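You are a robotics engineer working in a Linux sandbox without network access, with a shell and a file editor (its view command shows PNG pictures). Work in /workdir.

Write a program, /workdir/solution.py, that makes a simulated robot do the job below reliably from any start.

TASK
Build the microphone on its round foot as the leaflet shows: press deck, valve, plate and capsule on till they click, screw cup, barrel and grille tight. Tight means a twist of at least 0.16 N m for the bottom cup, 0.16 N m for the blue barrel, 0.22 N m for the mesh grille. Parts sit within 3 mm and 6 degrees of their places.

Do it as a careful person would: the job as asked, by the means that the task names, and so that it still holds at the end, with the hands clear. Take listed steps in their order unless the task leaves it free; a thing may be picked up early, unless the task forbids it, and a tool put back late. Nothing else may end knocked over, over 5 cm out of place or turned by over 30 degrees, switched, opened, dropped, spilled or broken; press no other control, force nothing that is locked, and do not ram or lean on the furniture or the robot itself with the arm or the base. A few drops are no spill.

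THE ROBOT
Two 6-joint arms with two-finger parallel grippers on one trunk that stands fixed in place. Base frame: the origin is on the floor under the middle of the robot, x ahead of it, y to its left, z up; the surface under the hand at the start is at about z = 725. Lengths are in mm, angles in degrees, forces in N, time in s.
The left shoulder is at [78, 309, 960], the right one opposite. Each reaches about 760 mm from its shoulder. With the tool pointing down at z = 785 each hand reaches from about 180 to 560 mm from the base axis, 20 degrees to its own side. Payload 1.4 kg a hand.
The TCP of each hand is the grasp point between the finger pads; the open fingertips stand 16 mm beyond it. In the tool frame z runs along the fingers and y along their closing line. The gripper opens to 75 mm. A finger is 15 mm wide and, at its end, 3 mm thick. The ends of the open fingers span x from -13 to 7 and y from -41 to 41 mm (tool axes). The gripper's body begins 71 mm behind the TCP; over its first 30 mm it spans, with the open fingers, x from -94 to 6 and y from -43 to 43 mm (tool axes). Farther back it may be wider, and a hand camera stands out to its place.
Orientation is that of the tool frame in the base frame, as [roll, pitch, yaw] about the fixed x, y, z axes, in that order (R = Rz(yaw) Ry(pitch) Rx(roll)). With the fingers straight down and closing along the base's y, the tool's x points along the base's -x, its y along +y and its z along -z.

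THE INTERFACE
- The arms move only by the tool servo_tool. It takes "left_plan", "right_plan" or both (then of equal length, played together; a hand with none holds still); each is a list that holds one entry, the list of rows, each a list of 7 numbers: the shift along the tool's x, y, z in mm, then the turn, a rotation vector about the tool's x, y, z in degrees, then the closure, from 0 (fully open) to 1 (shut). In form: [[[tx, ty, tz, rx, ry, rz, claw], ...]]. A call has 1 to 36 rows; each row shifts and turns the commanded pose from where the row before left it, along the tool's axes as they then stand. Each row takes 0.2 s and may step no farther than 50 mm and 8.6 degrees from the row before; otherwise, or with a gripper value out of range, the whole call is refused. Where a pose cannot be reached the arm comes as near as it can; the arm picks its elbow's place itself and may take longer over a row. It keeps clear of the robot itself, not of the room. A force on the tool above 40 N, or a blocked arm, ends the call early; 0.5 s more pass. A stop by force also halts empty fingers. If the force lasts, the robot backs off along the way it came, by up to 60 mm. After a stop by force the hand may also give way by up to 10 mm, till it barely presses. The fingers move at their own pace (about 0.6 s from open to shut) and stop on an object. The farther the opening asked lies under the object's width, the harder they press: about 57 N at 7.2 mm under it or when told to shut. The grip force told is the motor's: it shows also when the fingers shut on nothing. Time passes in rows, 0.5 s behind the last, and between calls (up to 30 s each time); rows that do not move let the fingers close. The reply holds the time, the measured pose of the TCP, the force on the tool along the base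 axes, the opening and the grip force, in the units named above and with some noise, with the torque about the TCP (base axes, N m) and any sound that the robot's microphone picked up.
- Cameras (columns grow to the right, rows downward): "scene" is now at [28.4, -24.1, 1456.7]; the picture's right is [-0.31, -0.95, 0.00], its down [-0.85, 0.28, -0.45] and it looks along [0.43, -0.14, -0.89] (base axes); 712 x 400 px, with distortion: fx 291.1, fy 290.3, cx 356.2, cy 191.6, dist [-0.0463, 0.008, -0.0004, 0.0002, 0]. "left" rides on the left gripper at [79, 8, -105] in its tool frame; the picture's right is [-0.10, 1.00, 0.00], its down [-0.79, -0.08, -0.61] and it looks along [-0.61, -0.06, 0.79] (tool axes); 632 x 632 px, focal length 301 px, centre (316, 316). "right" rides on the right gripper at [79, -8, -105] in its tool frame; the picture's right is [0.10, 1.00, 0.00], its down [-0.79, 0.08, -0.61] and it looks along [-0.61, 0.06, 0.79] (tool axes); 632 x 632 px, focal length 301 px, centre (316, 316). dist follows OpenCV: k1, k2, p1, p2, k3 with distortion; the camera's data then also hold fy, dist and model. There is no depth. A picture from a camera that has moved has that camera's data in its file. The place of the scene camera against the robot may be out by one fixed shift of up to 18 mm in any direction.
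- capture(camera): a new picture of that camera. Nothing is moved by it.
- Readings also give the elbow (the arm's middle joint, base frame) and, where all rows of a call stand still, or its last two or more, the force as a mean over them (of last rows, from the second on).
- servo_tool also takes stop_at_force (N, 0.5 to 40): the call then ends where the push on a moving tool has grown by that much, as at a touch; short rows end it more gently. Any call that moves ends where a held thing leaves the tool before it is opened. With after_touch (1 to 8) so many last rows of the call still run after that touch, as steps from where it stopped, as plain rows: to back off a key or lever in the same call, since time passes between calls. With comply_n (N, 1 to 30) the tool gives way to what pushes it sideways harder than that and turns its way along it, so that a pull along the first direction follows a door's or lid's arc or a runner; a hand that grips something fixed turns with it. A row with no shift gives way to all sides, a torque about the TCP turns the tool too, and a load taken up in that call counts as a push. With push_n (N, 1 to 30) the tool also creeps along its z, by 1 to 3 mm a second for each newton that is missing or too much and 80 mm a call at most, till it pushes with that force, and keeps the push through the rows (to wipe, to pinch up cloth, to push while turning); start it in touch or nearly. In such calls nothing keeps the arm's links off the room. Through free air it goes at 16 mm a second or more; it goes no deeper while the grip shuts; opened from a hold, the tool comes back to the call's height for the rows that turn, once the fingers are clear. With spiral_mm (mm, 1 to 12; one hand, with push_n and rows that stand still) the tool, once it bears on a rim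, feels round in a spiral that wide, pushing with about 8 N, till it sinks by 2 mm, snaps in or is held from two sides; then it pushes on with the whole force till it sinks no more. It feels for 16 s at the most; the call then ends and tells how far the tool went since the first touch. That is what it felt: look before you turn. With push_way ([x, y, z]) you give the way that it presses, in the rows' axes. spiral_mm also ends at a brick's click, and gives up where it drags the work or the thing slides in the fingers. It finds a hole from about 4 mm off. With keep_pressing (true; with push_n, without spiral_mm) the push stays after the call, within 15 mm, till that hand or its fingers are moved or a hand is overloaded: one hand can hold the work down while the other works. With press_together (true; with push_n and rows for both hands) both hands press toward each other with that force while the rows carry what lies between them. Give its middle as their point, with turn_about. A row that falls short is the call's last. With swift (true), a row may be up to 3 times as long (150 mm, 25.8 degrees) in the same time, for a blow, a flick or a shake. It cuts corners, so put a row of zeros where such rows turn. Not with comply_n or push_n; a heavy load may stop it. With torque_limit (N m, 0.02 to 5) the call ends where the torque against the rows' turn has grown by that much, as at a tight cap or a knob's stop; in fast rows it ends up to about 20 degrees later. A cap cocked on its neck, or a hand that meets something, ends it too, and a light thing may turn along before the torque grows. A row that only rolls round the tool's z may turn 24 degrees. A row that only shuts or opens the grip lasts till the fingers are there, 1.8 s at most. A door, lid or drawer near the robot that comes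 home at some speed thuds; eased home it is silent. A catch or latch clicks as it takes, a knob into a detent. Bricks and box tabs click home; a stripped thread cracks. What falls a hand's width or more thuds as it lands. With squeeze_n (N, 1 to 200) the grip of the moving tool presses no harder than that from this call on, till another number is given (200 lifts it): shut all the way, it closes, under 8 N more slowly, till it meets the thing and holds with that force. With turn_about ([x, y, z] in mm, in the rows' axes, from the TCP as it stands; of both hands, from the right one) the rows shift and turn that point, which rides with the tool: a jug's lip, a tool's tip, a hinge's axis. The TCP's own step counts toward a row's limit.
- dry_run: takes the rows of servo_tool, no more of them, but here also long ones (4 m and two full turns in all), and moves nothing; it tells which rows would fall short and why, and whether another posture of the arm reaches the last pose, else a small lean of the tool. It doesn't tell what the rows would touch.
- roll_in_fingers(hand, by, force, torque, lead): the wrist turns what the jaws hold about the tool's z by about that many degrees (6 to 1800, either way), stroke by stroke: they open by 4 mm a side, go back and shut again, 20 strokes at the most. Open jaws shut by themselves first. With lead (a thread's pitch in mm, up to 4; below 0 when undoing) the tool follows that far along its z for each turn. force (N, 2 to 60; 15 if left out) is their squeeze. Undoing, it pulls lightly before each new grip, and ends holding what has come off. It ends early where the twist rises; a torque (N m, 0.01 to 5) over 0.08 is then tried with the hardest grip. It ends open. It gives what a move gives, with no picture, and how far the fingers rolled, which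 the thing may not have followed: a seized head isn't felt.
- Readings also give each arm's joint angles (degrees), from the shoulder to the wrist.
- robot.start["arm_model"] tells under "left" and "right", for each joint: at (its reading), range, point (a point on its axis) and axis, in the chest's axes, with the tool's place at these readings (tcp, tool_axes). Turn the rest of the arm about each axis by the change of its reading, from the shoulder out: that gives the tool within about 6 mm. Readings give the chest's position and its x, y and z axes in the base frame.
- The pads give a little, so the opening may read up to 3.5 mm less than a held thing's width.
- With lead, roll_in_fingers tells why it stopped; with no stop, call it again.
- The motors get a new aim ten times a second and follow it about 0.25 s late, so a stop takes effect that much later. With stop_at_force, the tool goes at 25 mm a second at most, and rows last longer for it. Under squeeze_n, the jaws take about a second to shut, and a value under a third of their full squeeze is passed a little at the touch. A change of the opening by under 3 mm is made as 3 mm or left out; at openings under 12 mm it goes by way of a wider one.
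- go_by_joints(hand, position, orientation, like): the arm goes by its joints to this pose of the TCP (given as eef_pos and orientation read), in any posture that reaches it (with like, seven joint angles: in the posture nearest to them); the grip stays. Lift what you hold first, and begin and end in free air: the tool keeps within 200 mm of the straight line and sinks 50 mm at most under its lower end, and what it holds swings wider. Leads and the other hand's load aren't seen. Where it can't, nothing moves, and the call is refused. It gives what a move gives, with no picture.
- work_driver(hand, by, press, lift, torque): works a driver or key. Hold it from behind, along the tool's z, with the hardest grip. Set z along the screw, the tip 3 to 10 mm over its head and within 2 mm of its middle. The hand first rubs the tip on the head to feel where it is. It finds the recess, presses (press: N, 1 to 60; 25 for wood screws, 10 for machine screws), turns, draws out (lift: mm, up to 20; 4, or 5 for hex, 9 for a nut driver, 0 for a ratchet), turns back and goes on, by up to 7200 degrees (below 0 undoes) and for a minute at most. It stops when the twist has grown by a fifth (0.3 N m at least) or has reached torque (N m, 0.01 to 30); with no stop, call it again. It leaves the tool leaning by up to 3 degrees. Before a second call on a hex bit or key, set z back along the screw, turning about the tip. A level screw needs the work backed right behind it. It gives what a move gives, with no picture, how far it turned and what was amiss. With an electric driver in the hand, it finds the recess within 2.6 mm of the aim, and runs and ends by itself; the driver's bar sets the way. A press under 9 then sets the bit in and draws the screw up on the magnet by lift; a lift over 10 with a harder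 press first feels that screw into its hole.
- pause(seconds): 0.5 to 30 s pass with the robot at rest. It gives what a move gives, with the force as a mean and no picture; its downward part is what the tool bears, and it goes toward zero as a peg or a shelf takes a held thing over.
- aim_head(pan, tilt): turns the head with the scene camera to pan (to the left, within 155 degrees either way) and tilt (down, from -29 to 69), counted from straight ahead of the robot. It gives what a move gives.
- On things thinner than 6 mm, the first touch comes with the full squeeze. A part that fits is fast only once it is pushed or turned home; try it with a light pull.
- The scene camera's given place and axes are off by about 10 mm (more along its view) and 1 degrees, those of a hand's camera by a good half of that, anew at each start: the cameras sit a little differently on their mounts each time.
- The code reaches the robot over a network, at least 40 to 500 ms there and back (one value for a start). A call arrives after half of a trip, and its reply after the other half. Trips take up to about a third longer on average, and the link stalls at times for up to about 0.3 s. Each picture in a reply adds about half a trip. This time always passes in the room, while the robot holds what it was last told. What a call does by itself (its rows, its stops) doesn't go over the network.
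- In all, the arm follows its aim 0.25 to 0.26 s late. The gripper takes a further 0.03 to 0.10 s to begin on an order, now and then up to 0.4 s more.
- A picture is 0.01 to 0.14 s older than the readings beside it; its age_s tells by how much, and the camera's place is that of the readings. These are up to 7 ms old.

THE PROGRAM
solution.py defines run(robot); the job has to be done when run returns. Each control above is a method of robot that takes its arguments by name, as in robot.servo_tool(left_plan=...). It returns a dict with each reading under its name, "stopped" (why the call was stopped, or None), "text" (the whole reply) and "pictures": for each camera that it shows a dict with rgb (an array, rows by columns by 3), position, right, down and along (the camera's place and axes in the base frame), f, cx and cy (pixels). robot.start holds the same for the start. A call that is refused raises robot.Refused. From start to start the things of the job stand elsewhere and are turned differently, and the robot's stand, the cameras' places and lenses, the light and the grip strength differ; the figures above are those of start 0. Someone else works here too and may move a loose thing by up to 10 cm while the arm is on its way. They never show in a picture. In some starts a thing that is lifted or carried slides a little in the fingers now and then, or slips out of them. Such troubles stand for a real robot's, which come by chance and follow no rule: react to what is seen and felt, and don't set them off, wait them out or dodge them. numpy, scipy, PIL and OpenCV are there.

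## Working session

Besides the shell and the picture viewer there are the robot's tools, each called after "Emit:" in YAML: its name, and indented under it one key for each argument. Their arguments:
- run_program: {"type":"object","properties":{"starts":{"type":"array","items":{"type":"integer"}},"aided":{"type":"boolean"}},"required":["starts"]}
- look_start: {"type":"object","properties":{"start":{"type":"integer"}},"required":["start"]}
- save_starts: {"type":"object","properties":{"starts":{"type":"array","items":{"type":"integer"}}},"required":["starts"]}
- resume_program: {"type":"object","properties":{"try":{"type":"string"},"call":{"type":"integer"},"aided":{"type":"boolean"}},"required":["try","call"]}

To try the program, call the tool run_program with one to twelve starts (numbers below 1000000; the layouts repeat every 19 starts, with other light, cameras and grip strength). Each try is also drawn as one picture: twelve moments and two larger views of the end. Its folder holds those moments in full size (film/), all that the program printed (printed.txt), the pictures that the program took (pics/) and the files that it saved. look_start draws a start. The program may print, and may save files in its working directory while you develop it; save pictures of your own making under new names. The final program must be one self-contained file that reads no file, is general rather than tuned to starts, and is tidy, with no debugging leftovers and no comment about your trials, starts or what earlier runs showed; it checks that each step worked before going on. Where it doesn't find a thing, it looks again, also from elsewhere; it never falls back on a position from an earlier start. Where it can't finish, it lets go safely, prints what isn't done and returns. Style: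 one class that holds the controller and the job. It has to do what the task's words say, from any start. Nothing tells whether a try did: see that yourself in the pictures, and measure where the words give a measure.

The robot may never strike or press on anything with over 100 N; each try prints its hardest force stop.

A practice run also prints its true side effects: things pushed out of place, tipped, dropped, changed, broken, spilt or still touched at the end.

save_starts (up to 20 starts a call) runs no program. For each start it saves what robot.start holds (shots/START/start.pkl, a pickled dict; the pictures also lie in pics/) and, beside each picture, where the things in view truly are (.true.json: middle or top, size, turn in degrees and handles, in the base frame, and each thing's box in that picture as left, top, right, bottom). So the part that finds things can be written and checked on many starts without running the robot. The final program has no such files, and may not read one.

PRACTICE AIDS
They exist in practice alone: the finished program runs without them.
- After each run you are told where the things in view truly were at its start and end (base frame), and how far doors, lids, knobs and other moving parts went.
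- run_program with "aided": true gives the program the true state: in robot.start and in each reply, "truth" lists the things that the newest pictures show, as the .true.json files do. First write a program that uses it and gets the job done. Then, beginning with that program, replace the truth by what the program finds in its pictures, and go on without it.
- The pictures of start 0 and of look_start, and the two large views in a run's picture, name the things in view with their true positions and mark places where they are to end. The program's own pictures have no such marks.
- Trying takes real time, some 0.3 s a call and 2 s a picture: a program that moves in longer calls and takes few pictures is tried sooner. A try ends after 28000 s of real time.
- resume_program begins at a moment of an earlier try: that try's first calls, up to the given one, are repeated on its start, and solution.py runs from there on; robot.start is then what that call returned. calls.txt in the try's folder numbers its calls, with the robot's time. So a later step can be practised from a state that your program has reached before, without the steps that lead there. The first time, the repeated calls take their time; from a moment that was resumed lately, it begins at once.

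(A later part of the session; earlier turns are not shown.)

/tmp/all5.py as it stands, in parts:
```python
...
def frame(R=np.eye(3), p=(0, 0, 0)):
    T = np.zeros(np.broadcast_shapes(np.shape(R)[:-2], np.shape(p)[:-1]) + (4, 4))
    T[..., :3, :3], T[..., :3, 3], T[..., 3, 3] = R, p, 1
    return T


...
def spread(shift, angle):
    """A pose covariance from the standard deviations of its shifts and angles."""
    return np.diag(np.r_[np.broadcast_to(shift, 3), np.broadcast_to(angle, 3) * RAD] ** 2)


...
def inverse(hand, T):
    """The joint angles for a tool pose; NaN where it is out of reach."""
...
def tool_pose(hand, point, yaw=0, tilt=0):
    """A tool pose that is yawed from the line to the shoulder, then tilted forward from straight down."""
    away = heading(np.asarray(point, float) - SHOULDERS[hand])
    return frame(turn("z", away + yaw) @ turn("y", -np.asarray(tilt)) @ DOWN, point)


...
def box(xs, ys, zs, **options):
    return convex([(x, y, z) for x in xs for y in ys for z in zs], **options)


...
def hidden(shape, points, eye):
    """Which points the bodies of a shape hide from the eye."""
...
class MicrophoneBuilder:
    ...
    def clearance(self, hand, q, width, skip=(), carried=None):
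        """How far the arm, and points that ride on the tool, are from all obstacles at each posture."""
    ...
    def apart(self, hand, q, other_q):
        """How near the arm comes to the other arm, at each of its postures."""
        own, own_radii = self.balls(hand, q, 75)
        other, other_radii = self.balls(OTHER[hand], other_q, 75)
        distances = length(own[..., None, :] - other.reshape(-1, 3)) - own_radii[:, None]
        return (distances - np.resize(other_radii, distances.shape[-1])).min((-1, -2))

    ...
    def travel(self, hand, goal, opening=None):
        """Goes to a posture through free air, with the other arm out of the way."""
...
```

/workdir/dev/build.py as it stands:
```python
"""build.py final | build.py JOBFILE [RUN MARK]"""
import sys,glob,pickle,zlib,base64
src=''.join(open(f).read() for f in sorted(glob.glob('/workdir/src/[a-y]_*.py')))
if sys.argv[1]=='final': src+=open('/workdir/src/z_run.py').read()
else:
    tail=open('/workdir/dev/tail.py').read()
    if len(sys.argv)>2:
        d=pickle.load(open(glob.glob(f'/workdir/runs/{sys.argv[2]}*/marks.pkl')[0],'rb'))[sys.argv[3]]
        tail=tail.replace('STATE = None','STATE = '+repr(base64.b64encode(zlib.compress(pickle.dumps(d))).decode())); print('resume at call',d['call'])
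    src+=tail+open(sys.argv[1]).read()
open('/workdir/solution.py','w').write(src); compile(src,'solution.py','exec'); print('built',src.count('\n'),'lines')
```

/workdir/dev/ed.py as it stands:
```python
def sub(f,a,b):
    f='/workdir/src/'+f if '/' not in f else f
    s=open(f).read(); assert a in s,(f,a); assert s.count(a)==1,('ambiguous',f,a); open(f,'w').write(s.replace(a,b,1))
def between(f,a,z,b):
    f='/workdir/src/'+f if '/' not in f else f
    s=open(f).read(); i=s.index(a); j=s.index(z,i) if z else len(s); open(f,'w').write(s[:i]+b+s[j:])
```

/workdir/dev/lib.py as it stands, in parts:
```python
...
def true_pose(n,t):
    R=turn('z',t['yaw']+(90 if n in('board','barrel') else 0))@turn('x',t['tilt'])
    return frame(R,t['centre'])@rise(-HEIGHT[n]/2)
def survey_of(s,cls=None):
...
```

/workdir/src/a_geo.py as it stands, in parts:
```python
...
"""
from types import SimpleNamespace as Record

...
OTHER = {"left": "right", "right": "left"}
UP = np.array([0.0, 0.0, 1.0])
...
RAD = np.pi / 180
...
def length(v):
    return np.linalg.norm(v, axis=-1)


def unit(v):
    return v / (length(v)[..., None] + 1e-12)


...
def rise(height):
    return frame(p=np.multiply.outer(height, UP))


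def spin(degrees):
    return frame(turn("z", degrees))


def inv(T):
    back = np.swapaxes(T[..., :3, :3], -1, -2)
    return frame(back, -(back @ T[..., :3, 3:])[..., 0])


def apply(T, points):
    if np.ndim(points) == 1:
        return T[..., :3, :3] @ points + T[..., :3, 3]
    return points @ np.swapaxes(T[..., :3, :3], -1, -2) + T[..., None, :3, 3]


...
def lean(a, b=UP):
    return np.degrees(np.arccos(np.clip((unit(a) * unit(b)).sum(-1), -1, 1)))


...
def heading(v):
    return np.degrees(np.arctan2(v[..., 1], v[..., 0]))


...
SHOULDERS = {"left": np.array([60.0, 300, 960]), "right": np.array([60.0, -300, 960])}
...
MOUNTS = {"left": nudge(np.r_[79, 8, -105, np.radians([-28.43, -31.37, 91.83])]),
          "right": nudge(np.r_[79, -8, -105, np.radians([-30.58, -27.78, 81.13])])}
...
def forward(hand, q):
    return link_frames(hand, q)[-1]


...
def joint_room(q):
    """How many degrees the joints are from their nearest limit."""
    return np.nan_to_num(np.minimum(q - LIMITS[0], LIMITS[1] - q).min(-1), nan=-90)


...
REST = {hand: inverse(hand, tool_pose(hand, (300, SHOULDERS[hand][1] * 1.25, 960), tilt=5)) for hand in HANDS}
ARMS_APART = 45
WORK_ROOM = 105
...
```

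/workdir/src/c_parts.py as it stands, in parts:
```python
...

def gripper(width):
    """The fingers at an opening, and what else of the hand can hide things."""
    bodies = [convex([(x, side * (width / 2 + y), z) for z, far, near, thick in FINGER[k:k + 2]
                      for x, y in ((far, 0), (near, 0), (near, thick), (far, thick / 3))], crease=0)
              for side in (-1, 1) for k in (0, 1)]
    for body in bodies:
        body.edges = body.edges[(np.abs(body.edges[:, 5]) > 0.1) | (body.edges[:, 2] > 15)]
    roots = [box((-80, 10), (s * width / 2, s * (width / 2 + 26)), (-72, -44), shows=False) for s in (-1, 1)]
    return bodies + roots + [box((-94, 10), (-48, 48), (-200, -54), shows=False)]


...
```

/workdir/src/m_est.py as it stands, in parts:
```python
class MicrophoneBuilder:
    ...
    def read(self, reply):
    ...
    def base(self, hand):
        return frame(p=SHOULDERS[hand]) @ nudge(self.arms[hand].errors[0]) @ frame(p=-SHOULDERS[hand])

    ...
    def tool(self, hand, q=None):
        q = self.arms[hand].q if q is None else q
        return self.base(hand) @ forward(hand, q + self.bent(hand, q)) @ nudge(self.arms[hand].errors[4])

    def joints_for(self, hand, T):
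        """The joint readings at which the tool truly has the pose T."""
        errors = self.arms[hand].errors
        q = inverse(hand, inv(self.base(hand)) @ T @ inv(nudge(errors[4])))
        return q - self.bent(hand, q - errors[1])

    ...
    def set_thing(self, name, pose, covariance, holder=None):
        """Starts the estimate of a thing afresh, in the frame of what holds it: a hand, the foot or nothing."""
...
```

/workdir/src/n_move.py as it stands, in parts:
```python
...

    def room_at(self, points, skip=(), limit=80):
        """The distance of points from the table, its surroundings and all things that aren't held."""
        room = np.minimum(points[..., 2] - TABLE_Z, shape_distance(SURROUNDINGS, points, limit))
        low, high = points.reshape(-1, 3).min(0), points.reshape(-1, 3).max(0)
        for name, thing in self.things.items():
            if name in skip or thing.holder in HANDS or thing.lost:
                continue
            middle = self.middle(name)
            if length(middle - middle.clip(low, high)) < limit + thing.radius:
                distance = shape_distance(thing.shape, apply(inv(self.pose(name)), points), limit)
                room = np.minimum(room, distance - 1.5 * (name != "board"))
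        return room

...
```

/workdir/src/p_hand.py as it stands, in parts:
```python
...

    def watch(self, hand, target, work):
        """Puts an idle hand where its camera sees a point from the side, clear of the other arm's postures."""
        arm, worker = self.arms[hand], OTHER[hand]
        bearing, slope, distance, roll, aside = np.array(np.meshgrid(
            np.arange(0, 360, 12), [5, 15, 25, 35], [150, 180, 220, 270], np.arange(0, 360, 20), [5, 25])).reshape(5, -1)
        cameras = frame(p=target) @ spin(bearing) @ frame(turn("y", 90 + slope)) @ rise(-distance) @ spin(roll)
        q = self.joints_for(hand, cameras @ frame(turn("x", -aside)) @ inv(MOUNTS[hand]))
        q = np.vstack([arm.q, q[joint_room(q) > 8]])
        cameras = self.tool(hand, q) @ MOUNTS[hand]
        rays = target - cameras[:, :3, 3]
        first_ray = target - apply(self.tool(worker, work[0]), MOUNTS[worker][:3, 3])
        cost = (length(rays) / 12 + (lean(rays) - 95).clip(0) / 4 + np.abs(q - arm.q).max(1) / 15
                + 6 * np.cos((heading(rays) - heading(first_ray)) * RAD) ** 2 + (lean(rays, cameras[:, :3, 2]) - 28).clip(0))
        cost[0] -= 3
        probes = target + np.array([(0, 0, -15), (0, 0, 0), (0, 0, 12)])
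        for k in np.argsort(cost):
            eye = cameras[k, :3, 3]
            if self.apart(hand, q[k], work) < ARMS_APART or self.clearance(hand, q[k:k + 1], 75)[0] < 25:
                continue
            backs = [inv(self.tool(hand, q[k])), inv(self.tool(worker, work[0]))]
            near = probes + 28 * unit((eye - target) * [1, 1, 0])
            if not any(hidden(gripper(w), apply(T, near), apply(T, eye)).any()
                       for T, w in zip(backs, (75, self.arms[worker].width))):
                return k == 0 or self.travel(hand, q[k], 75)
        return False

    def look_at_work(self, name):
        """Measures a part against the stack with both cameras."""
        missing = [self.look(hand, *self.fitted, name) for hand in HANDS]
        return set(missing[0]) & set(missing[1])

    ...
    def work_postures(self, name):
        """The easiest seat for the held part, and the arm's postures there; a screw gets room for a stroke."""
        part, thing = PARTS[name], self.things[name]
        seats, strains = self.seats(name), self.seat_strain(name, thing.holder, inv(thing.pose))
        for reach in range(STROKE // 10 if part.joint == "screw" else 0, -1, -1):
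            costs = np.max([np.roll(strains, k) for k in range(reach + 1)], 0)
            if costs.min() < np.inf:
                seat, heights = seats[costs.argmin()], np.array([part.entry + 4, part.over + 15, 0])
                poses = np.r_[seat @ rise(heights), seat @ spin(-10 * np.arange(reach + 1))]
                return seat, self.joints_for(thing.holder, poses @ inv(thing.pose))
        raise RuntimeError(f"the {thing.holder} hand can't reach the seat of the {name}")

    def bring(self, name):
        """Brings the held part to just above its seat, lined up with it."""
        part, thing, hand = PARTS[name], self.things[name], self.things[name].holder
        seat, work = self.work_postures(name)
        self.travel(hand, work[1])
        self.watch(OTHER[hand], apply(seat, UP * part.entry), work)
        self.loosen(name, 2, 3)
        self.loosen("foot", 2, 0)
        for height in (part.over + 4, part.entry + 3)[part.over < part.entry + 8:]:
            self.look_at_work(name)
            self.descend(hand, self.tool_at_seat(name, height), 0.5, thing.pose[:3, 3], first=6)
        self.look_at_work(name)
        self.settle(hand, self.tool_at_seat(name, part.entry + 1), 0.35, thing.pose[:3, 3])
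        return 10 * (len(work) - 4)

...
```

```bash
cd /workdir && python - <<'EOF'
exec(open('/workdir/dev/ed.py').read())
between('p_hand.py','    def watch(self','    def look_at_work','''    def watch(self, hand, target, work):
        """Puts an idle hand where its camera sees a point from the side, clear of the other arm's postures."""
        arm, worker = self.arms[hand], OTHER[hand]
        toward = heading(target - SHOULDERS[hand])
        q = np.random.default_rng(0).uniform([toward - 70, -50, -30, -60, -75, -105], [toward + 70, 60, 75, 78, 75, 105],
                                             (120000, 6))
        q = np.vstack([arm.q, q[joint_room(q) > 8]])
        cameras = self.base(hand) @ forward(hand, q + arm.errors[1]) @ MOUNTS[hand]
        rays, own_ray = target - cameras[:, :3, 3], target - apply(self.tool(worker, work[0]), MOUNTS[worker][:3, 3])
        aside = lean(rays, cameras[:, :3, 2])
        cost = (length(rays) / 15 + (np.abs(lean(rays) - 100) - 10).clip(0) / 4 + np.abs(q - arm.q).max(1) / 25
                + 6 * np.cos((heading(rays) - heading(own_ray)) * RAD) ** 2 + (aside - 25).clip(0) / 3)
        cost[0] -= 3
        order = np.flatnonzero((aside < 38) & (length(rays) < 400) & (length(rays) > 150))
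        order = order[np.argsort(cost[order])]
        for group in np.array_split(order, len(order) // 60 + 1):
            group = group[self.apart(hand, q[group], work) > ARMS_APART]
            for k in group[self.clearance(hand, q[group], 75) > 25]:
                eye = cameras[k, :3, 3]
                probes = target + 28 * unit((eye - target) * [1, 1, 0]) + np.outer([-15, 0, 12], UP)
                hands = (inv(self.tool(hand, q[k])), 75), (inv(self.tool(worker, work[0])), self.arms[worker].width)
                if not any(hidden(gripper(width), apply(T, probes), apply(T, eye)).any() for T, width in hands):
                    return k == 0 or self.travel(hand, q[k], 75)
        return self.travel(hand, REST[hand], 75)

''')
sub('a_geo.py','ARMS_APART = 45','ARMS_APART = 35')
sub('p_hand.py','''                poses = np.r_[seat @ rise(heights), seat @ spin(-10 * np.arange(reach + 1))]
                return seat, self.joints_for(thing.holder, poses @ inv(thing.pose))''','''                poses = np.r_[seat @ rise(heights), seat @ spin(np.linspace(-10 * reach, 0, reach // 3, endpoint=False))]
                return seat, 10 * reach, self.joints_for(thing.holder, poses @ inv(thing.pose))''')
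sub('p_hand.py','seat, work = self.work_postures(name)','seat, stroke, work = self.work_postures(name)')
sub('p_hand.py','return 10 * (len(work) - 4)','return stroke')
sub('p_hand.py','"""The easiest seat for the held part, and the arm\'s postures there; a screw gets room for a stroke."""','"""The easiest seat for the held part, the stroke that a screw has from there, and the arm\'s postures."""')
sub('c_parts.py','''def gripper(width):''','''@lru_cache(maxsize=64)
def gripper(width):''')
sub('a_geo.py','from types import','from functools import lru_cache\nfrom types import')
EOF
python dev/build.py /tmp/j_mech.py; F='push\|aim-q\|truth\|look\|grip\|rolled\|TEXT\|settle\|rel \|_held\|_over\|stroke\|plan\|_done'; (python dev/fake.py 8 | grep -v "$F" | cut -c1-200 > /tmp/o8) & python dev/fake.py 5 | grep -v "$F" | cut -c1-200; wait; cat /tmp/o8
```

```text
built 1435 lines
board [0. 0. 0.]
== surveyed call 19 t 22.3
site [265. -10. 725.]
== foot call 42 t 48.1
   watch right True 9.8s dist 451 slope 39 bearing 82 q [-17.35   0.64  17.84  66.52  -0.    -0.  ]
   watch right True 5.9s dist 436 slope 37 bearing 82 q [-17.35   0.64  17.84  66.52  -0.    -0.  ]
   watch right True 5.8s dist 429 slope 35 bearing 82 q [-17.35   0.64  17.84  66.52  -0.    -0.  ]
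   watch right True 5.5s dist 429 slope 34 bearing 81 q [-17.35   0.64  17.84  66.52  -0.    -0.  ]
   watch right True 5.6s dist 414 slope 34 bearing 82 q [-17.35   0.64  17.84  66.52  -0.    -0.  ]
   watch right True 16.2s dist 436 slope 37 bearing 82 q [-17.35   0.64  17.84  66.52  -0.    -0.  ]
   watch left True 8.6s dist 401 slope 23 bearing -82 q [17.35  0.64 17.84 66.52 -0.   -0.  ]
   watch left True 8.0s dist 395 slope 21 bearing -82 q [17.35  0.64 17.84 66.52 -0.   -0.  ]
   watch left True 7.0s dist 401 slope 23 bearing -82 q [17.35  0.64 17.84 66.52 -0.   -0.  ]
   watch left True 8.2s dist 401 slope 23 bearing -82 q [17.35  0.64 17.84 66.52 -0.   -0.  ]
   watch left True 6.1s dist 382 slope 14 bearing -82 q [17.35  0.64 17.84 66.52 -0.   -0.  ]
sim time 644.7 cpu 135.19131517410278
board [0. 0. 0.]
== surveyed call 19 t 22.5
site [285. -30. 725.]
== foot call 64 t 74.4
   watch right True 15.9s dist 438 slope 40 bearing 78 q [-17.35   0.64  17.84  66.52  -0.    -0.  ]
   watch right True 5.7s dist 423 slope 38 bearing 78 q [-17.35   0.64  17.84  66.52  -0.    -0.  ]
   watch right True 5.6s dist 416 slope 37 bearing 78 q [-17.35   0.64  17.84  66.52  -0.    -0.  ]
   watch right True 6.4s dist 413 slope 35 bearing 79 q [-17.35   0.64  17.84  66.52  -0.     0.  ]
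   watch right True 6.7s dist 403 slope 35 bearing 76 q [-17.35   0.64  17.84  66.52  -0.     0.  ]
   watch right True 15.3s dist 423 slope 38 bearing 78 q [-17.35   0.64  17.84  66.52  -0.     0.  ]
   watch left True 8.2s dist 423 slope 22 bearing -80 q [17.35  0.64 17.84 66.52 -0.   -0.  ]
   watch left True 7.0s dist 417 slope 19 bearing -80 q [17.35  0.64 17.84 66.52 -0.   -0.  ]
   watch left True 8.2s dist 423 slope 22 bearing -80 q [17.35  0.64 17.84 66.52 -0.   -0.  ]
   watch left True 8.2s dist 423 slope 22 bearing -80 q [17.35  0.64 17.84 66.52 -0.   -0.  ]
   watch left True 7.3s dist 404 slope 13 bearing -80 q [17.35  0.64 17.84 66.52 -0.   -0.  ]
sim time 962.2 cpu 153.5932743549347
```

```bash
cd /workdir; cat > /tmp/w1.py <<'EOF'
exec(open('/workdir/dev/lib.py').read())
b,views,T=survey_of(8)
b.set_thing('board',true_pose('board',T['board']),spread(1,1)); b.set_thing('foot',frame(p=(285,-30,725)),spread(1,1))
for hand,z in (('right',50),('right',100),('left',175)):
    worker=OTHER[hand]; target=np.array([285,-30,725+z]); arm=b.arms[hand]
    work=np.array([inverse(worker,tool_pose(worker,target+[0,0,20+h])) for h in (0,30)])
    toward = heading(target - SHOULDERS[hand])
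    q = np.random.default_rng(0).uniform([toward - 70, -50, -30, -60, -75, -105], [toward + 70, 60, 75, 78, 75, 105],(120000, 6))
    q=q[joint_room(q)>8]
    C=forward(hand,q)@MOUNTS[hand]; rays=target-C[:,:3,3]; aside=lean(rays,C[:,:3,2])
    k=np.flatnonzero((aside<38)&(length(rays)<400)&(length(rays)>150)); print(len(k))
    ap=b.apart(hand,q[k],work); cl=b.clearance(hand,q[k],75); print((ap>35).sum(),(cl>25).sum(),((ap>35)&(cl>25)).sum())
    k=k[(ap>35)&(cl>25)]
    for i in k[np.argsort(length(rays[k]))][:12]:
        eye=C[i,:3,3]; probes = target + 28 * unit((eye - target) * [1, 1, 0]) + np.outer([-15, 0, 12], UP)
        hands = (inv(b.tool(hand, q[i])), 75), (inv(b.tool(worker, work[0])), 40)
        print(q[i],length(rays[i]).round(),(lean(rays[i])-90).round(),heading(rays[i]).round(),aside[i].round(),[hidden(gripper(w), apply(X, probes), apply(X, eye)).any() for X,w in hands])
EOF
python /tmp/w1.py
```

```text
bash:  3019 Killed                     python /tmp/w1.py
```

```bash
cd /workdir; sed -i 's/print(len(k))/print(len(k)); k=k[:1500]/' /tmp/w1.py; python /tmp/w1.py; free -g
```

```text
8843
648 0 0
8760
724 0 0
8119
878 0 0
               total        used        free      shared  buff/cache   available
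Mem:               3           0           3           0           0           3
Swap:              0           0           0
```

```bash
cd /workdir; sed -i 's/def room_at(self, points, skip=(), limit=80)/def room_at(self, points, skip=(), limit=85)/' src/n_move.py; sed -i 's/(120000, 6))/(40000, 6))/' src/p_hand.py; python /tmp/w1.py;python dev/build.py /tmp/j_mech.py; F='push\|aim-q\|truth\|look\|grip\|rolled\|TEXT\|settle\|rel \|_held\|_over\|stroke\|plan\|_done'; (python dev/fake.py 8 | grep -v "$F" | cut -c1-200 > /tmp/o8) & python dev/fake.py 5 | grep -v "$F" | cut -c1-200; wait; cat /tmp/o8
```

```text
8843
648 425 92
[10.01 44.86  5.64 56.52 26.32  6.48] 238.0 35.0 96.0 37.0 [np.False_, np.False_]
[-6.73 33.26 46.03 12.74 59.08 48.63] 247.0 37.0 80.0 31.0 [np.False_, np.False_]
[ -2.11  29.15  29.68  28.18  51.24 -25.03] 277.0 15.0 91.0 35.0 [np.False_, np.False_]
[ 78.27 -33.9   56.52  26.89 -38.3   55.86] 299.0 36.0 20.0 37.0 [np.False_, np.False_]
[ -1.42  15.69  53.19  12.38  50.25 -57.92] 299.0 6.0 87.0 15.0 [np.False_, np.False_]
[-10.24  33.93  23.39  58.52  69.47 -67.69] 301.0 12.0 90.0 34.0 [np.False_, np.False_]
[-10.7   11.16  69.42 -34.13  64.68 -45.81] 301.0 4.0 93.0 35.0 [np.False_, np.False_]
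[-16.91  31.4   38.94  46.11  45.65  31.25] 302.0 37.0 80.0 34.0 [np.False_, np.False_]
[  0.16  25.02  37.13  27.12  57.19 -98.98] 302.0 5.0 110.0 14.0 [np.False_, np.False_]
[ 29.71 -47.49  67.64  15.73  25.83  37.49] 305.0 40.0 38.0 35.0 [np.False_, np.False_]
[-11.76  30.08  32.25  44.46  65.97 -65.61] 309.0 8.0 88.0 29.0 [np.False_, np.False_]
[ 67.97 -19.3   38.32  50.76   0.13 -31.31] 321.0 51.0 58.0 31.0 [np.False_, np.False_]
8760
724 576 170
[  2.18  31.03  38.99   8.26  62.81 -12.81] 224.0 -1.0 85.0 31.0 [np.False_, np.False_]
[ -2.1   20.25  64.4  -55.66  72.02 -38.94] 261.0 -4.0 107.0 33.0 [np.False_, np.False_]
[ -2.11  29.15  29.68  28.18  51.24 -25.03] 269.0 5.0 91.0 37.0 [np.False_, np.False_]
[  4.36  31.03  22.09  43.38  64.38 -95.88] 270.0 -2.0 117.0 19.0 [np.False_, np.False_]
[ 78.27 -33.9   56.52  26.89 -38.3   55.86] 272.0 28.0 20.0 28.0 [np.False_, np.False_]
[ 38.12 -44.69  54.67  49.04  30.71 -94.74] 278.0 42.0 84.0 38.0 [np.False_, np.False_]
[ -1.52  34.22  14.33  58.6   66.45 -89.42] 288.0 1.0 109.0 27.0 [np.False_, np.False_]
[-10.24  33.93  23.39  58.52  69.47 -67.69] 294.0 3.0 90.0 29.0 [np.False_, np.False_]
[  1.37  35.7   17.21  68.91  52.08 -92.31] 294.0 1.0 99.0 5.0 [np.False_, np.False_]
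[ 72.55 -43.36  53.31  42.61  -6.07 -51.48] 296.0 43.0 66.0 33.0 [np.False_, np.False_]
[  8.47   7.13  37.24  45.15  19.44 -12.51] 297.0 25.0 74.0 30.0 [np.False_, np.False_]
[ -1.42  15.69  53.19  12.38  50.25 -57.92] 299.0 -4.0 87.0 16.0 [np.True_, np.False_]
8119
878 828 405
[-14.69  42.26  32.29  52.24 -70.52 -48.08] 201.0 23.0 -86.0 34.0 [np.False_, np.False_]
[-14.23  35.36  21.77  43.52 -65.82 -38.94] 205.0 25.0 -89.0 25.0 [np.False_, np.False_]
[-15.97  32.97  51.19 -58.12 -58.74 -24.82] 207.0 -26.0 -91.0 37.0 [np.False_, np.False_]
[-15.87  40.27  34.49  24.57 -73.19 -34.01] 209.0 7.0 -76.0 29.0 [np.False_, np.False_]
[-22.2   29.67  41.55 -30.77 -51.79   9.46] 216.0 -28.0 -105.0 37.0 [np.False_, np.False_]
[ -7.5   21.04  45.74   2.08 -65.47 -75.76] 220.0 26.0 -86.0 34.0 [np.False_, np.False_]
[-10.07  -7.8   62.61   6.13 -46.18 -76.06] 229.0 29.0 -63.0 35.0 [np.False_, np.False_]
[-82.12 -23.51  56.57  -7.54  36.75 -60.07] 246.0 18.0 -9.0 30.0 [np.False_, np.False_]
[-89.25 -28.39  55.91  31.52  28.71  85.44] 249.0 44.0 -62.0 31.0 [np.False_, np.False_]
[-22.48  28.31  15.25  40.37 -34.41  32.78] 250.0 -2.0 -101.0 33.0 [np.True_, np.False_]
[-21.54 -37.32  65.19  26.54 -65.54  75.84] 252.0 6.0 -82.0 38.0 [np.False_, np.False_]
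[-101.64   -5.77   41.68   34.35   43.86   76.53] 252.0 48.0 -32.0 33.0 [np.False_, np.False_]
built 1435 lines
board [0. 0. 0.]
== surveyed call 19 t 22.3
site [265. -10. 725.]
== foot call 42 t 48.1
   watch right True 2.2s dist 280 slope 15 bearing 95 q [  2.44  29.15  29.68  28.18  51.24 -25.03]
   watch right True 0.5s dist 275 slope 10 bearing 95 q [  2.44  29.15  29.68  28.18  51.24 -25.03]
   watch right True 0.5s dist 273 slope 8 bearing 95 q [  2.44  29.15  29.68  28.18  51.24 -25.03]
   watch right True 0.3s dist 221 slope 1 bearing 112 q [ 14.06  12.43  53.62  -7.42  69.61 -68.42]
   watch right True 0.4s dist 253 slope -3 bearing 89 q [  5.69   4.11  63.28   1.78  65.38 -54.21]
   watch right True 0.4s dist 259 slope 4 bearing 88 q [  5.69   4.11  63.28   1.78  65.38 -54.21]
   watch left True 2.4s dist 257 slope 15 bearing -30 q [-83.8  -22.41  46.26  29.79  30.65 -38.36]
   watch left True 0.3s dist 253 slope 11 bearing -30 q [-83.8  -22.41  46.26  29.79  30.65 -38.36]
   watch left True 0.5s dist 184 slope 27 bearing -95 q [-15.04  35.36  21.77  43.52 -65.82 -38.94]
   watch left True 0.4s dist 207 slope 20 bearing -84 q [ -7.27  31.27  46.25  26.98 -68.75 -57.58]
   watch left True 0.3s dist 173 slope 20 bearing -85 q [-16.08  22.9   32.58  37.49 -67.66 -49.13]
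sim time 656.1 cpu 73.97258615493774
board [0. 0. 0.]
== surveyed call 19 t 22.5
site [285. -30. 725.]
== foot call 64 t 74.4
   watch right True 1.8s dist 278 slope 15 bearing 91 q [ -2.11  29.15  29.68  28.18  51.24 -25.03]
   watch right True 0.5s dist 272 slope 11 bearing 91 q [ -2.11  29.15  29.68  28.18  51.24 -25.03]
   watch right True 0.6s dist 270 slope 8 bearing 91 q [ -2.11  29.15  29.68  28.18  51.24 -25.03]
   watch right True 0.2s dist 188 slope 4 bearing 101 q [ 13.39  48.18   5.65  56.19  71.77 -44.07]
   watch right True 0.2s dist 215 slope -1 bearing 109 q [  8.38  12.43  53.62  -7.42  69.61 -68.42]
   watch right True 0.6s dist 233 slope 1 bearing 81 q [  3.53  11.92  59.3    7.36  73.32 -57.55]
   watch left True 3.8s dist 258 slope 18 bearing -29 q [-73.86 -38.24  56.18  18.02  31.85 -55.51]
   watch left True 0.2s dist 170 slope 15 bearing 1 q [-81.42  -8.16  40.83  25.03  68.04 -95.37]
   watch left True 0.3s dist 168 slope -1 bearing -75 q [-19.59  28.23  47.69 -40.51 -65.29 -55.43]
   watch left True 0.5s dist 209 slope 7 bearing -76 q [-15.87  40.27  34.49  24.57 -73.19 -34.01]
   watch left True 0.4s dist 196 slope 18 bearing -80 q [-15.27  22.9   32.58  37.49 -67.66 -49.13]
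sim time 985.8 cpu 96.22642636299133
```

```bash
cd /workdir && python - <<'EOF'
exec(open('/workdir/dev/ed.py').read())
between('c_parts.py',"# What stands around the board",'\n\n\ndef model','''# What stands around the board: the robot's own platform and mast, the leaflet, and the clutter on both sides.
SURROUNDINGS = [box((-200, 178), (-420, 420), (600, 895)), box((-60, 50), (-45, 45), (895, 1500)),
                box((745, 900), (-400, 400), (600, 1050)), box((330, 760), (350, 700), (600, 800)),
                box((330, 760), (-700, -392), (600, 756))]''')
EOF
python dev/build.py /tmp/j_mech.py
```

```text
built 1436 lines
```

Emit:
run_program:
  starts: [8,5,0,13]
  aided: true

```text
start 8: the program ran to its end; ended at 324 s after 208 calls; force stops 0; side effects: pb mic can is still touched; picture: runs/010_start8/film.png
truly, at the start (base frame, mm): round microphone foot middle [490.0, -30.0, 761.0], turned -90.0 degrees; copper transformer middle [450.0, 208.0, 748.0], turned -91.0 degrees; green circuit card middle [411.0, 198.0, 767.0], turned -90.0 degrees; red trim ring middle [574.0, -226.0, 741.0], turned 166.0 degrees; yellow windscreen middle [325.0, -298.0, 752.0], turned 136.0 degrees; bottom cup middle [410.0, 125.0, 751.0], turned -90.0 degrees; valve deck middle [519.0, 144.0, 752.0], turned -35.0 degrees; slim glass valve middle [504.0, 95.0, 746.0], turned 92.0 degrees; blue barrel middle [385.0, 282.0, 760.0], turned -56.0 degrees; capsule plate middle [324.0, -81.0, 736.0], turned -124.0 degrees; gold capsule middle [473.0, -164.0, 745.0], turned -54.0 degrees; mesh grille middle [311.0, -202.0, 748.0], turned -141.0 degrees; microphone parts board middle [520.0, -30.0, 737.0], turned -90.0 degrees; red synth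 plug middle [400.0, -426.0, 744.0], turned 0.0 degrees; red synth plug middle [437.0, -426.0, 744.0], turned 0.0 degrees; blue synth plug middle [474.0, -426.0, 744.0], turned 0.0 degrees
truly, at the end (base frame, mm): round microphone foot middle [284.0, -27.0, 749.0], turned -76.0 degrees; copper transformer middle [449.0, 210.0, 795.0], turned -91.0 degrees; green circuit card middle [411.0, 198.0, 767.0], turned -90.0 degrees; red trim ring middle [574.0, -226.0, 741.0], turned 166.0 degrees; yellow windscreen middle [325.0, -298.0, 752.0], turned 136.0 degrees; bottom cup middle [284.0, -27.0, 779.0], turned -66.0 degrees; valve deck middle [519.0, 144.0, 752.0], turned -35.0 degrees; slim glass valve middle [504.0, 95.0, 746.0], turned 92.0 degrees; blue barrel middle [385.0, 282.0, 760.0], turned -56.0 degrees; capsule plate middle [256.0, -336.0, 736.0], turned 121.0 degrees; gold capsule middle [473.0, -164.0, 745.0], turned -54.0 degrees; mesh grille middle [311.0, -202.0, 748.0], turned -141.0 degrees; microphone parts board middle [520.0, -30.0, 737.0], turned -90.0 degrees; red synth plug middle [400.0, -426.0, 744.0], turned 0.0 degrees; teal t-shirt middle [503.0, 465.0, 760.0], its own corners (two of the hem, then the upper outer ends) [[423.0, 471.0, 727.0], [502.0, 491.0, 726.0], [521.0, 367.0, 726.0], [443.0, 538.0, 728.0]], the middle of its top edge [596.0, 413.0, 727.0], 18% lying open; red synth plug middle [437.0, -426.0, 744.0], turned 0.0 degrees
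pped in row 12 (left hand): the torque grew by the amount asked; the commanded pose is now the measured one {'stopped in row 12 (left hand)': 'the torque grew by the amount asked; the commanded pose is now the measured one'}
   stroke 7 False turned -73 aim-q [0. 0. 0. 0. 0. 0.]
   rel stroke cup [-0.1  -1.18  9.32] tilt [-0.21 -0.07] t 293.6 F [-0.8 -0.1 -0.5] [-0.01, -0.02, 0.02] w 45.4
   truth cup [284.0, -27.0, 779.0] yaw -66.0 tilt 0 [765.0, 793.0] {} | est [283.07 -29.06 788.72] tilt 0.2
   truth foot [284.0, -27.0, 749.0] yaw -76.0 tilt 0 [725.0, 774.0] {} | est [283.93 -30.05 749.5 ] tilt 0.2
   rel eased cup [-0.9  -2.02 10.26] tilt [-0.02  0.04] t 294.9 F [-0.9  1.6 -0.5] [-0.02, -0.03, -0.02] w 45.4
   grip l (59,) 59.4 0.0 t 296.0
   grip l (59,) 59.4 0.0 t 296.9
   look 190 l left 0.88/1/0.0 foot 0.82/15/2.2 cup 0.54/14/6.2
   look 191 r right 0.91/2/0.0 winds 0.85/9/0.8 grill 0.16/1/0.0! foot 0.62/5/0.5 cup 0.58/21/3.8
   rel left cup [-0.31 -0.44  1.12] tilt [0.64 0.65] t 298.6
   truth cup [284.0, -27.0, 779.0] yaw -66.0 tilt 0 [765.0, 793.0] {} | est [283.9  -29.   780.53] tilt 0.9
   truth foot [284.0, -27.0, 749.0] yaw -76.0 tilt 0 [725.0, 774.0] {} | est [284.12 -29.32 749.51] tilt 0.2
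== cup_done call 191 t 298.6
   plan transformer 2.3s left rank 1 slant 0 steep 1 open 50 cost 21 fit
   look 194 l left 0.85/1/0.0 card 0.58/21/1.4 barre 0.13/6/0.0! deck 0.51/17/1.3 trans 0.74/1/0.2
   look 196 l left 0.84/1/0.0 card 0.60/14/0.7 barre 0.15/3/0.0! deck 0.51/22/1.1 trans 0.75/2/0.4
   settle l 6 calls miss 2.28 [ 0.62 -1.22  1.82] [-0.23 -0.27 -0.11] t 320.7
   grip l (0, 200) 26.4 60.1 t 321.8
   look 208 l left 0.70/37/0.0! card 0.63/11/0.8 barre 0.14/5/0.0! deck 0.70/11/0.9 trans 0.77/2/3.1
   truth transformer [449.0, 210.0, 795.0] yaw -91.0 tilt 1 [784.0, 806.0] {} | est [447.92 208.12 798.42] tilt 1.2
== transformer_held call 208 t 323.7
Traceback (most recent call last):
  File "solution.py", line 1378, in run
    job(b)
    ~~~^^^
  File "solution.py", line 1428, in job
    stroke = b.bring(name); hand = b.things[name].holder; b.rel(name, 'over'); b.tr(name, 'foot'); b.mark(name + '_over')
  File "solution.py", line 1209, in bring
    seat, stroke, work = self.work_postures(name)
                         ~~~~~~~~~~~~~~~~~~^^^^^^
  File "solution.py", line 1204, in work_postures
    raise RuntimeError(f"the {thing.holder} hand can't reach the seat of the {name}")
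RuntimeError: the left hand can't reach the seat of the transformer

start 5: the program ran to its end; ended at 148 s after 85 calls; force stops 0; side effects: pb mic cup is still touched; picture: runs/010_start5/film.png
truly, at the start (base frame, mm): round microphone foot middle [587.0, -7.0, 761.0], turned 148.0 degrees; copper transformer middle [432.0, 69.0, 748.0], turned -39.0 degrees; green circuit card middle [411.0, 198.0, 767.0], turned -90.0 degrees; red trim ring middle [499.0, -311.0, 741.0], turned -17.0 degrees; yellow windscreen middle [318.0, -323.0, 752.0], turned 6.0 degrees; bottom cup middle [567.0, 126.0, 751.0], turned -97.0 degrees; valve deck middle [439.0, 134.0, 752.0], turned 175.0 degrees; slim glass valve middle [558.0, 193.0, 746.0], turned -155.0 degrees; blue barrel middle [315.0, 232.0, 748.0], turned -109.0 degrees; capsule plate middle [386.0, -44.0, 748.0], turned 174.0 degrees; gold capsule middle [345.0, -130.0, 733.0], turned 110.0 degrees; mesh grille middle [326.0, -210.0, 748.0], turned 159.0 degrees; teal t-shirt middle [503.0, 465.0, 760.0], its own corners (two of the hem, then the upper outer ends) [[423.0, 471.0, 727.0], [502.0, 491.0, 726.0], [521.0, 367.0, 726.0], [443.0, 538.0, 728.0]], the middle of its top edge [596.0, 413.0, 727.0], 18% lying open; microphone parts board middle [520.0, -30.0, 737.0], turned -90.0 degrees; red synth plug middle [400.0, -426.0, 744.0], turned 0.0 degrees; red synth plug middle [437.0, -426.0, 744.0], turned 0.0 degrees
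truly, at the end (base frame, mm): round microphone foot middle [264.0, -18.0, 749.0], turned -165.0 degrees; copper transformer middle [432.0, 69.0, 748.0], turned -39.0 degrees; green circuit card middle [411.0, 198.0, 767.0], turned -90.0 degrees; red trim ring middle [499.0, -311.0, 741.0], turned -17.0 degrees; yellow windscreen middle [318.0, -323.0, 752.0], turned 6.0 degrees; bottom cup middle [256.0, 333.0, 747.0], turned -1.0 degrees; valve deck middle [439.0, 134.0, 752.0], turned 175.0 degrees; slim glass valve middle [558.0, 193.0, 746.0], turned -155.0 degrees; blue barrel middle [315.0, 232.0, 748.0], turned -109.0 degrees; capsule plate middle [386.0, -44.0, 748.0], turned 174.0 degrees; mesh grille middle [326.0, -210.0, 748.0], turned 159.0 degrees; microphone parts board middle [520.0, -30.0, 737.0], turned -90.0 degrees; teal t-shirt middle [503.0, 465.0, 760.0], its own corners (two of the hem, then the upper outer ends) [[423.0, 471.0, 727.0], [502.0, 491.0, 726.0], [521.0, 367.0, 726.0], [443.0, 538.0, 728.0]], the middle of its top edge [596.0, 413.0, 727.0], 18% lying open
board [ 3.48 -2.4   0.  ]
== surveyed call 19 t 29.7
site [265. -20. 725.]
   look 21 r right 0.89/3/0.0 foot 0.63/16/5.7
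   look 23 r right 0.85/3/0.0 foot 0.62/3/1.0
   settle r 6 calls miss 0.78 [ 0.4 -0.6  0.3] [-0.01 -0.07  0.03] t 56.2
   grip r (0, 200) 25.4 53.0 t 57.5
   look 36 r right 0.74/5/0.0 foot 0.58/0/0.9
   look 38 r right 0.76/4/0.0 plate 0.72/6/4.0 foot 0.58/0/0.1
   settle r 3 calls miss 0.96 [ 0.45 -0.59 -0.58] [-0.12  0.16 -0.17] t 76.1
   grip r (41.2,) 41.3 0.1 t 80.7
   look 49 r right 0.82/2/0.0 plate 0.74/6/1.6 foot 0.65/4/1.9
   truth foot [264.0, -18.0, 749.0] yaw -165.0 tilt 0 [725.0, 774.0] {} | est [266.16 -18.11 749.49] tilt 0.0
== foot call 49 t 82.8
   plan cup 2.6s left rank 0 slant 22 steep 23 open 69 cost 26 -> up 250,340
   look 51 l left 0.78/0/0.0 valve 0.40/11/0.0! cup 0.64/4/1.9
   look 53 l left 0.86/0/0.0 valve 0.41/15/0.0! cup 0.59/18/1.9
   settle l 6 calls miss 1.04 [ 0.62 -0.46  0.7 ] [-0.27  0.01  0.14] t 106.1
   grip l (0, 200) 45.8 52.8 t 107.9
   look 65 l left 0.82/16/0.0 valve 0.41/24/0.0! cup 0.57/2/3.7
   look 67 l left 0.85/16/0.0 barre 0.46/25/5.9 cup 0.60/0/0.2
   settle l 6 calls miss 1.90 [-1.69 -0.26 -0.56] [-0.01  0.33 -0.19] t 133.6
   grip l (63,) 62.7 0.1 t 137.2
   look 81 l left 0.88/1/0.0 barre 0.50/2/0.4 cup 0.65/3/3.2
   plan cup 1.1s left rank 0 slant 0 steep 0 open 69 cost 10 fit
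   look 83 l left 0.92/0/0.0 barre 0.44/9/0.0! cup 0.63/3/1.6
   look 85 l left 0.92/1/0.0 barre 0.75/18/2.8 cup 0.19/19/0.0!
Traceback (most recent call last):
  File "solution.py", line 1378, in run
    job(b)
    ~~~^^^
  File "solution.py", line 1427, in job
    b.fetch(name); b.tr(name); b.mark(name + '_held')
    ~~~~~~~^^^^^^
  File "solution.py", line 1265, in fetch
    self.take(name, pick)
    ~~~~~~~~~^^^^^^^^^^^^
  File "solution.py", line 1103, in take
    self.sight(hand, name)
    ~~~~~~~~~~^^^^^^^^^^^^
  File "solution.py", line 1096, in sight
    raise RuntimeError(f"the {name} isn't where it was")
RuntimeError: the cup isn't where it was

start 0: the program ran to its end; ended at 232 s after 151 calls; force stops 0; side effects: pb mic can is still touched; picture: runs/010_start0/film.png
truly, at the start (base frame, mm): round microphone foot middle [587.0, 15.0, 761.0], turned 109.0 degrees; copper transformer middle [575.0, 206.0, 748.0], turned -156.0 degrees; green circuit card middle [411.0, 198.0, 767.0], turned -90.0 degrees; red trim ring middle [491.0, -331.0, 741.0], turned -9.0 degrees; yellow windscreen middle [317.0, -329.0, 752.0], turned 78.0 degrees; bottom cup middle [456.0, 195.0, 751.0], turned -91.0 degrees; valve deck middle [472.0, 75.0, 752.0], turned -8.0 degrees; slim glass valve middle [533.0, 149.0, 746.0], turned 127.0 degrees; blue barrel middle [306.0, 177.0, 748.0], turned 4.0 degrees; capsule plate middle [478.0, -167.0, 748.0], turned -105.0 degrees; gold capsule middle [323.0, -13.0, 733.0], turned 161.0 degrees; mesh grille middle [379.0, -227.0, 761.0], turned 10.0 degrees; teal t-shirt middle [503.0, 465.0, 760.0], its own corners (two of the hem, then the upper outer ends) [[423.0, 471.0, 727.0], [502.0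, 491.0, 726.0], [521.0, 367.0, 726.0], [443.0, 538.0, 728.0]], the middle of its top edge [596.0, 413.0, 727.0], 18% lying open; microphone parts board middle [520.0, -30.0, 737.0], turned -90.0 degrees; red synth plug middle [400.0, -426.0, 744.0], turned 0.0 degrees; red synth plug middle [437.0, -426.0, 744.0], turned 0.0 degrees
truly, at the end (base frame, mm): round microphone foot middle [286.0, -29.0, 749.0], turned 74.0 degrees; copper transformer middle [569.0, 207.0, 793.0], turned -157.0 degrees; green circuit card middle [411.0, 198.0, 767.0], turned -90.0 degrees; red trim ring middle [491.0, -331.0, 741.0], turned -9.0 degrees; yellow windscreen middle [317.0, -329.0, 752.0], turned 78.0 degrees; bottom cup middle [286.0, -29.0, 783.0], turned 103.0 degrees; valve deck middle [472.0, 75.0, 752.0], turned -8.0 degrees; slim glass valve middle [533.0, 149.0, 746.0], turned 127.0 degrees; blue barrel middle [306.0, 177.0, 748.0], turned 4.0 degrees; capsule plate middle [478.0, -167.0, 748.0], turned -105.0 degrees; gold capsule middle [254.0, -229.0, 733.0], turned 159.0 degrees; mesh grille middle [379.0, -227.0, 761.0], turned 10.0 degrees; red synth plug middle [400.0, -426.0, 744.0], turned 0.0 degrees; microphone parts board middle [520.0, -30.0, 737.0], turned -90.0 degrees; microphone leaflet middle [798.0, 80.0, 858.0], turned -90.0 degrees; teal t-shirt middle [503.0, 465.0, 760.0], its own corners (two of the hem, then the upper outer ends) [[423.0, 471.0, 727.0], [502.0, 491.0, 726.0], [521.0, 367.0, 726.0], [443.0, 538.0, 728.0]], the middle of its top edge [596.0, 413.0, 727.0], 18% lying open
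: 1}
   grip l (59,) 59.2 0.1 t 207.3
   ! 132 servo_tool 208.9 None {'stops so far': 1}
   look 133 l left 0.82/1/0.0 foot 0.72/14/2.1 cup 0.22/7/0.0!
   look 134 r right 0.80/1/0.0 winds 0.52/7/0.5 capsu 0.63/5/0.3 grill 0.61/6/0.2 foot 0.76/2/0.2 cup 0.31/10/2.7
   rel left cup [-0.54 -5.08 -8.29] tilt [0.43 2.7 ] t 208.9
   truth cup [286.0, -29.0, 783.0] yaw 107.0 tilt 0 [769.0, 797.0] {} | est [289.87 -34.24 771.11] tilt 2.9
   truth foot [286.0, -29.0, 749.0] yaw 74.0 tilt 0 [725.0, 774.0] {} | est [285.82 -35.92 749.51] tilt 0.2
== cup_done call 134 t 208.9
   plan transformer 1.0s left rank 1 slant 0 steep 0 open 50 cost 29 fit
   ! 135 go_by_joints 212.1 None {'stops so far': 1}
   ! 136 servo_tool 215.5 None {'stops so far': 1}
   look 137 l left 0.88/1/0.0 valve 0.44/7/0.0! card 0.56/13/1.9 deck 0.57/9/1.0 trans 0.77/1/1.1
   ! 138 servo_tool 217.8 None {'stops so far': 1}
   look 139 l left 0.87/1/0.0 valve 0.41/15/0.0! card 0.55/26/0.0! trans 0.81/4/2.9
   ! 140 servo_tool 219.6 None {'stops so far': 1}
   ! 141 servo_tool 220.6 None {'stops so far': 1}
   ! 142 servo_tool 221.7 None {'stops so far': 1}
   ! 143 servo_tool 222.7 None {'stops so far': 1}
   ! 144 servo_tool 223.7 None {'stops so far': 1}
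   ! 145 servo_tool 224.8 None {'stops so far': 1}
   ! 146 servo_tool 225.8 None {'stops so far': 1}
   ! 147 servo_tool 226.8 None {'stops so far': 1}
   ! 148 servo_tool 227.9 None {'stops so far': 1}
   settle l 6 calls miss 4.18 [ 2.77 -1.26  2.86] [-0.11 -0.83  0.04] t 227.9
   ! 149 servo_tool 229.5 None {'stops so far': 1}
   grip l (0, 200) 26.6 56.8 t 229.5
   ! 150 servo_tool 231.3 None {'stops so far': 1}
   look 151 l left 0.80/8/0.0 valve 0.43/11/0.0! card 0.53/12/0.7 trans 0.84/5/5.1
   truth transformer [569.0, 207.0, 792.0] yaw -157.0 tilt 1 [781.0, 804.0] {} | est [570.02 201.89 796.35] tilt 1.2
== transformer_held call 151 t 231.3
Traceback (most recent call last):
  File "solution.py", line 1378, in run
    job(b)
    ~~~^^^
  File "solution.py", line 1428, in job
    stroke = b.bring(name); hand = b.things[name].holder; b.rel(name, 'over'); b.tr(name, 'foot'); b.mark(name + '_over')
  File "solution.py", line 1209, in bring
    seat, stroke, work = self.work_postures(name)
                         ~~~~~~~~~~~~~~~~~~^^^^^^
  File "solution.py", line 1204, in work_postures
    raise RuntimeError(f"the {thing.holder} hand can't reach the seat of the {name}")
RuntimeError: the left hand can't reach the seat of the transformer

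start 13: the program ran to its end; ended at 55 s after 36 calls; force stops 0; side effects: pb mic foot is still touched; picture: runs/010_start13/film.png
truly, at the start (base frame, mm): round microphone foot middle [579.0, 31.0, 761.0], turned 153.0 degrees; copper transformer middle [520.0, 205.0, 748.0], turned -59.0 degrees; green circuit card middle [409.0, 205.0, 767.0], turned -90.0 degrees; red trim ring middle [564.0, -217.0, 741.0], turned 91.0 degrees; yellow windscreen middle [325.0, -334.0, 752.0], turned 135.0 degrees; bottom cup middle [408.0, 132.0, 751.0], turned -90.0 degrees; valve deck middle [483.0, 146.0, 752.0], turned -90.0 degrees; slim glass valve middle [565.0, 174.0, 746.0], turned -25.0 degrees; blue barrel middle [311.0, 221.0, 748.0], turned 16.0 degrees; capsule plate middle [447.0, -48.0, 748.0], turned -148.0 degrees; gold capsule middle [515.0, -132.0, 745.0], turned -30.0 degrees; mesh grille middle [321.0, -214.0, 749.0], turned 95.0 degrees; teal t-shirt middle [503.0, 465.0, 760.0], its own corners (two of the hem, then the upper outer ends) [[423.0, 471.0, 727.0], [502.0, 491.0, 726.0], [521.0, 367.0, 726.0], [443.0, 538.0, 728.0]], the middle of its top edge [596.0, 413.0, 727.0], 18% lying open; microphone parts board middle [516.0, -24.0, 737.0], turned -90.0 degrees; red synth plug middle [400.0, -426.0, 744.0], turned 0.0 degrees; red synth plug middle [437.0, -426.0, 744.0], turned 0.0 degrees
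truly, at the end (base frame, mm): round microphone foot middle [556.0, 44.0, 761.0], turned 154.0 degrees; copper transformer middle [520.0, 205.0, 748.0], turned -59.0 degrees; green circuit card middle [409.0, 205.0, 767.0], turned -90.0 degrees; red trim ring middle [564.0, -217.0, 741.0], turned 91.0 degrees; yellow windscreen middle [325.0, -334.0, 752.0], turned 135.0 degrees; bottom cup middle [408.0, 132.0, 751.0], turned -90.0 degrees; valve deck middle [483.0, 146.0, 752.0], turned -90.0 degrees; slim glass valve middle [565.0, 174.0, 746.0], turned -25.0 degrees; blue barrel middle [311.0, 221.0, 748.0], turned 16.0 degrees; capsule plate middle [447.0, -48.0, 748.0], turned -148.0 degrees; gold capsule middle [515.0, -132.0, 745.0], turned -30.0 degrees; mesh grille middle [321.0, -214.0, 749.0], turned 95.0 degrees; microphone parts board middle [516.0, -24.0, 737.0], turned -90.0 degrees; microphone leaflet middle [788.0, 41.0, 858.0], turned -90.0 degrees; teal t-shirt middle [503.0, 465.0, 760.0], its own corners (two of the hem, then the upper outer ends) [[423.0, 471.0, 727.0], [502.0, 491.0, 726.0], [521.0, 367.0, 726.0], [443.0, 538.0, 728.0]], the middle of its top edge [596.0, 413.0, 727.0], 18% lying open; green synth plug middle [548.0, -426.0, 744.0], turned 0.0 degrees
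board [ 0.91 -6.49  0.  ]
== surveyed call 19 t 25.4
site [285. -30. 725.]
   look 21 l left 0.45/43/0.0! foot 0.63/14/0.9
   look 23 l left 0.44/46/0.0! foot 0.62/11/2.6
   settle l 6 calls miss 3.55 [ 0.95 -2.36  2.48] [-0.24 -0.3  -0.08] t 50.0
   grip l (0, 200) 25.6 50.8 t 51.1
   ! 35 servo_tool 55.0 stopped in row 6 (left hand): the arm was blocked; the commanded pose is now the measured one {'stops so far': 1, 'stopped in row 6 (left hand)': 'the arm was blocked; the commanded pose is now the measured one'}
   look 36 l left 0.36/144/0.0! foot 0.25/18/0.0!
Traceback (most recent call last):
  File "solution.py", line 1378, in run
    job(b)
    ~~~^^^
  File "solution.py", line 1422, in job
    print('site', b.site); b.place_foot(); b.tr('foot'); b.mark('foot')
                           ~~~~~~~~~~~~^^
  File "solution.py", line 1257, in place_foot
    self.take("foot", pick)
    ~~~~~~~~~^^^^^^^^^^^^^^
  File "solution.py", line 1115, in take
    self.check_hold(hand)
    ~~~~~~~~~~~~~~~^^^^^^
  File "solution.py", line 1122, in check_hold
    raise RuntimeError(f"the {name} slipped")
RuntimeError: the foot slipped
```

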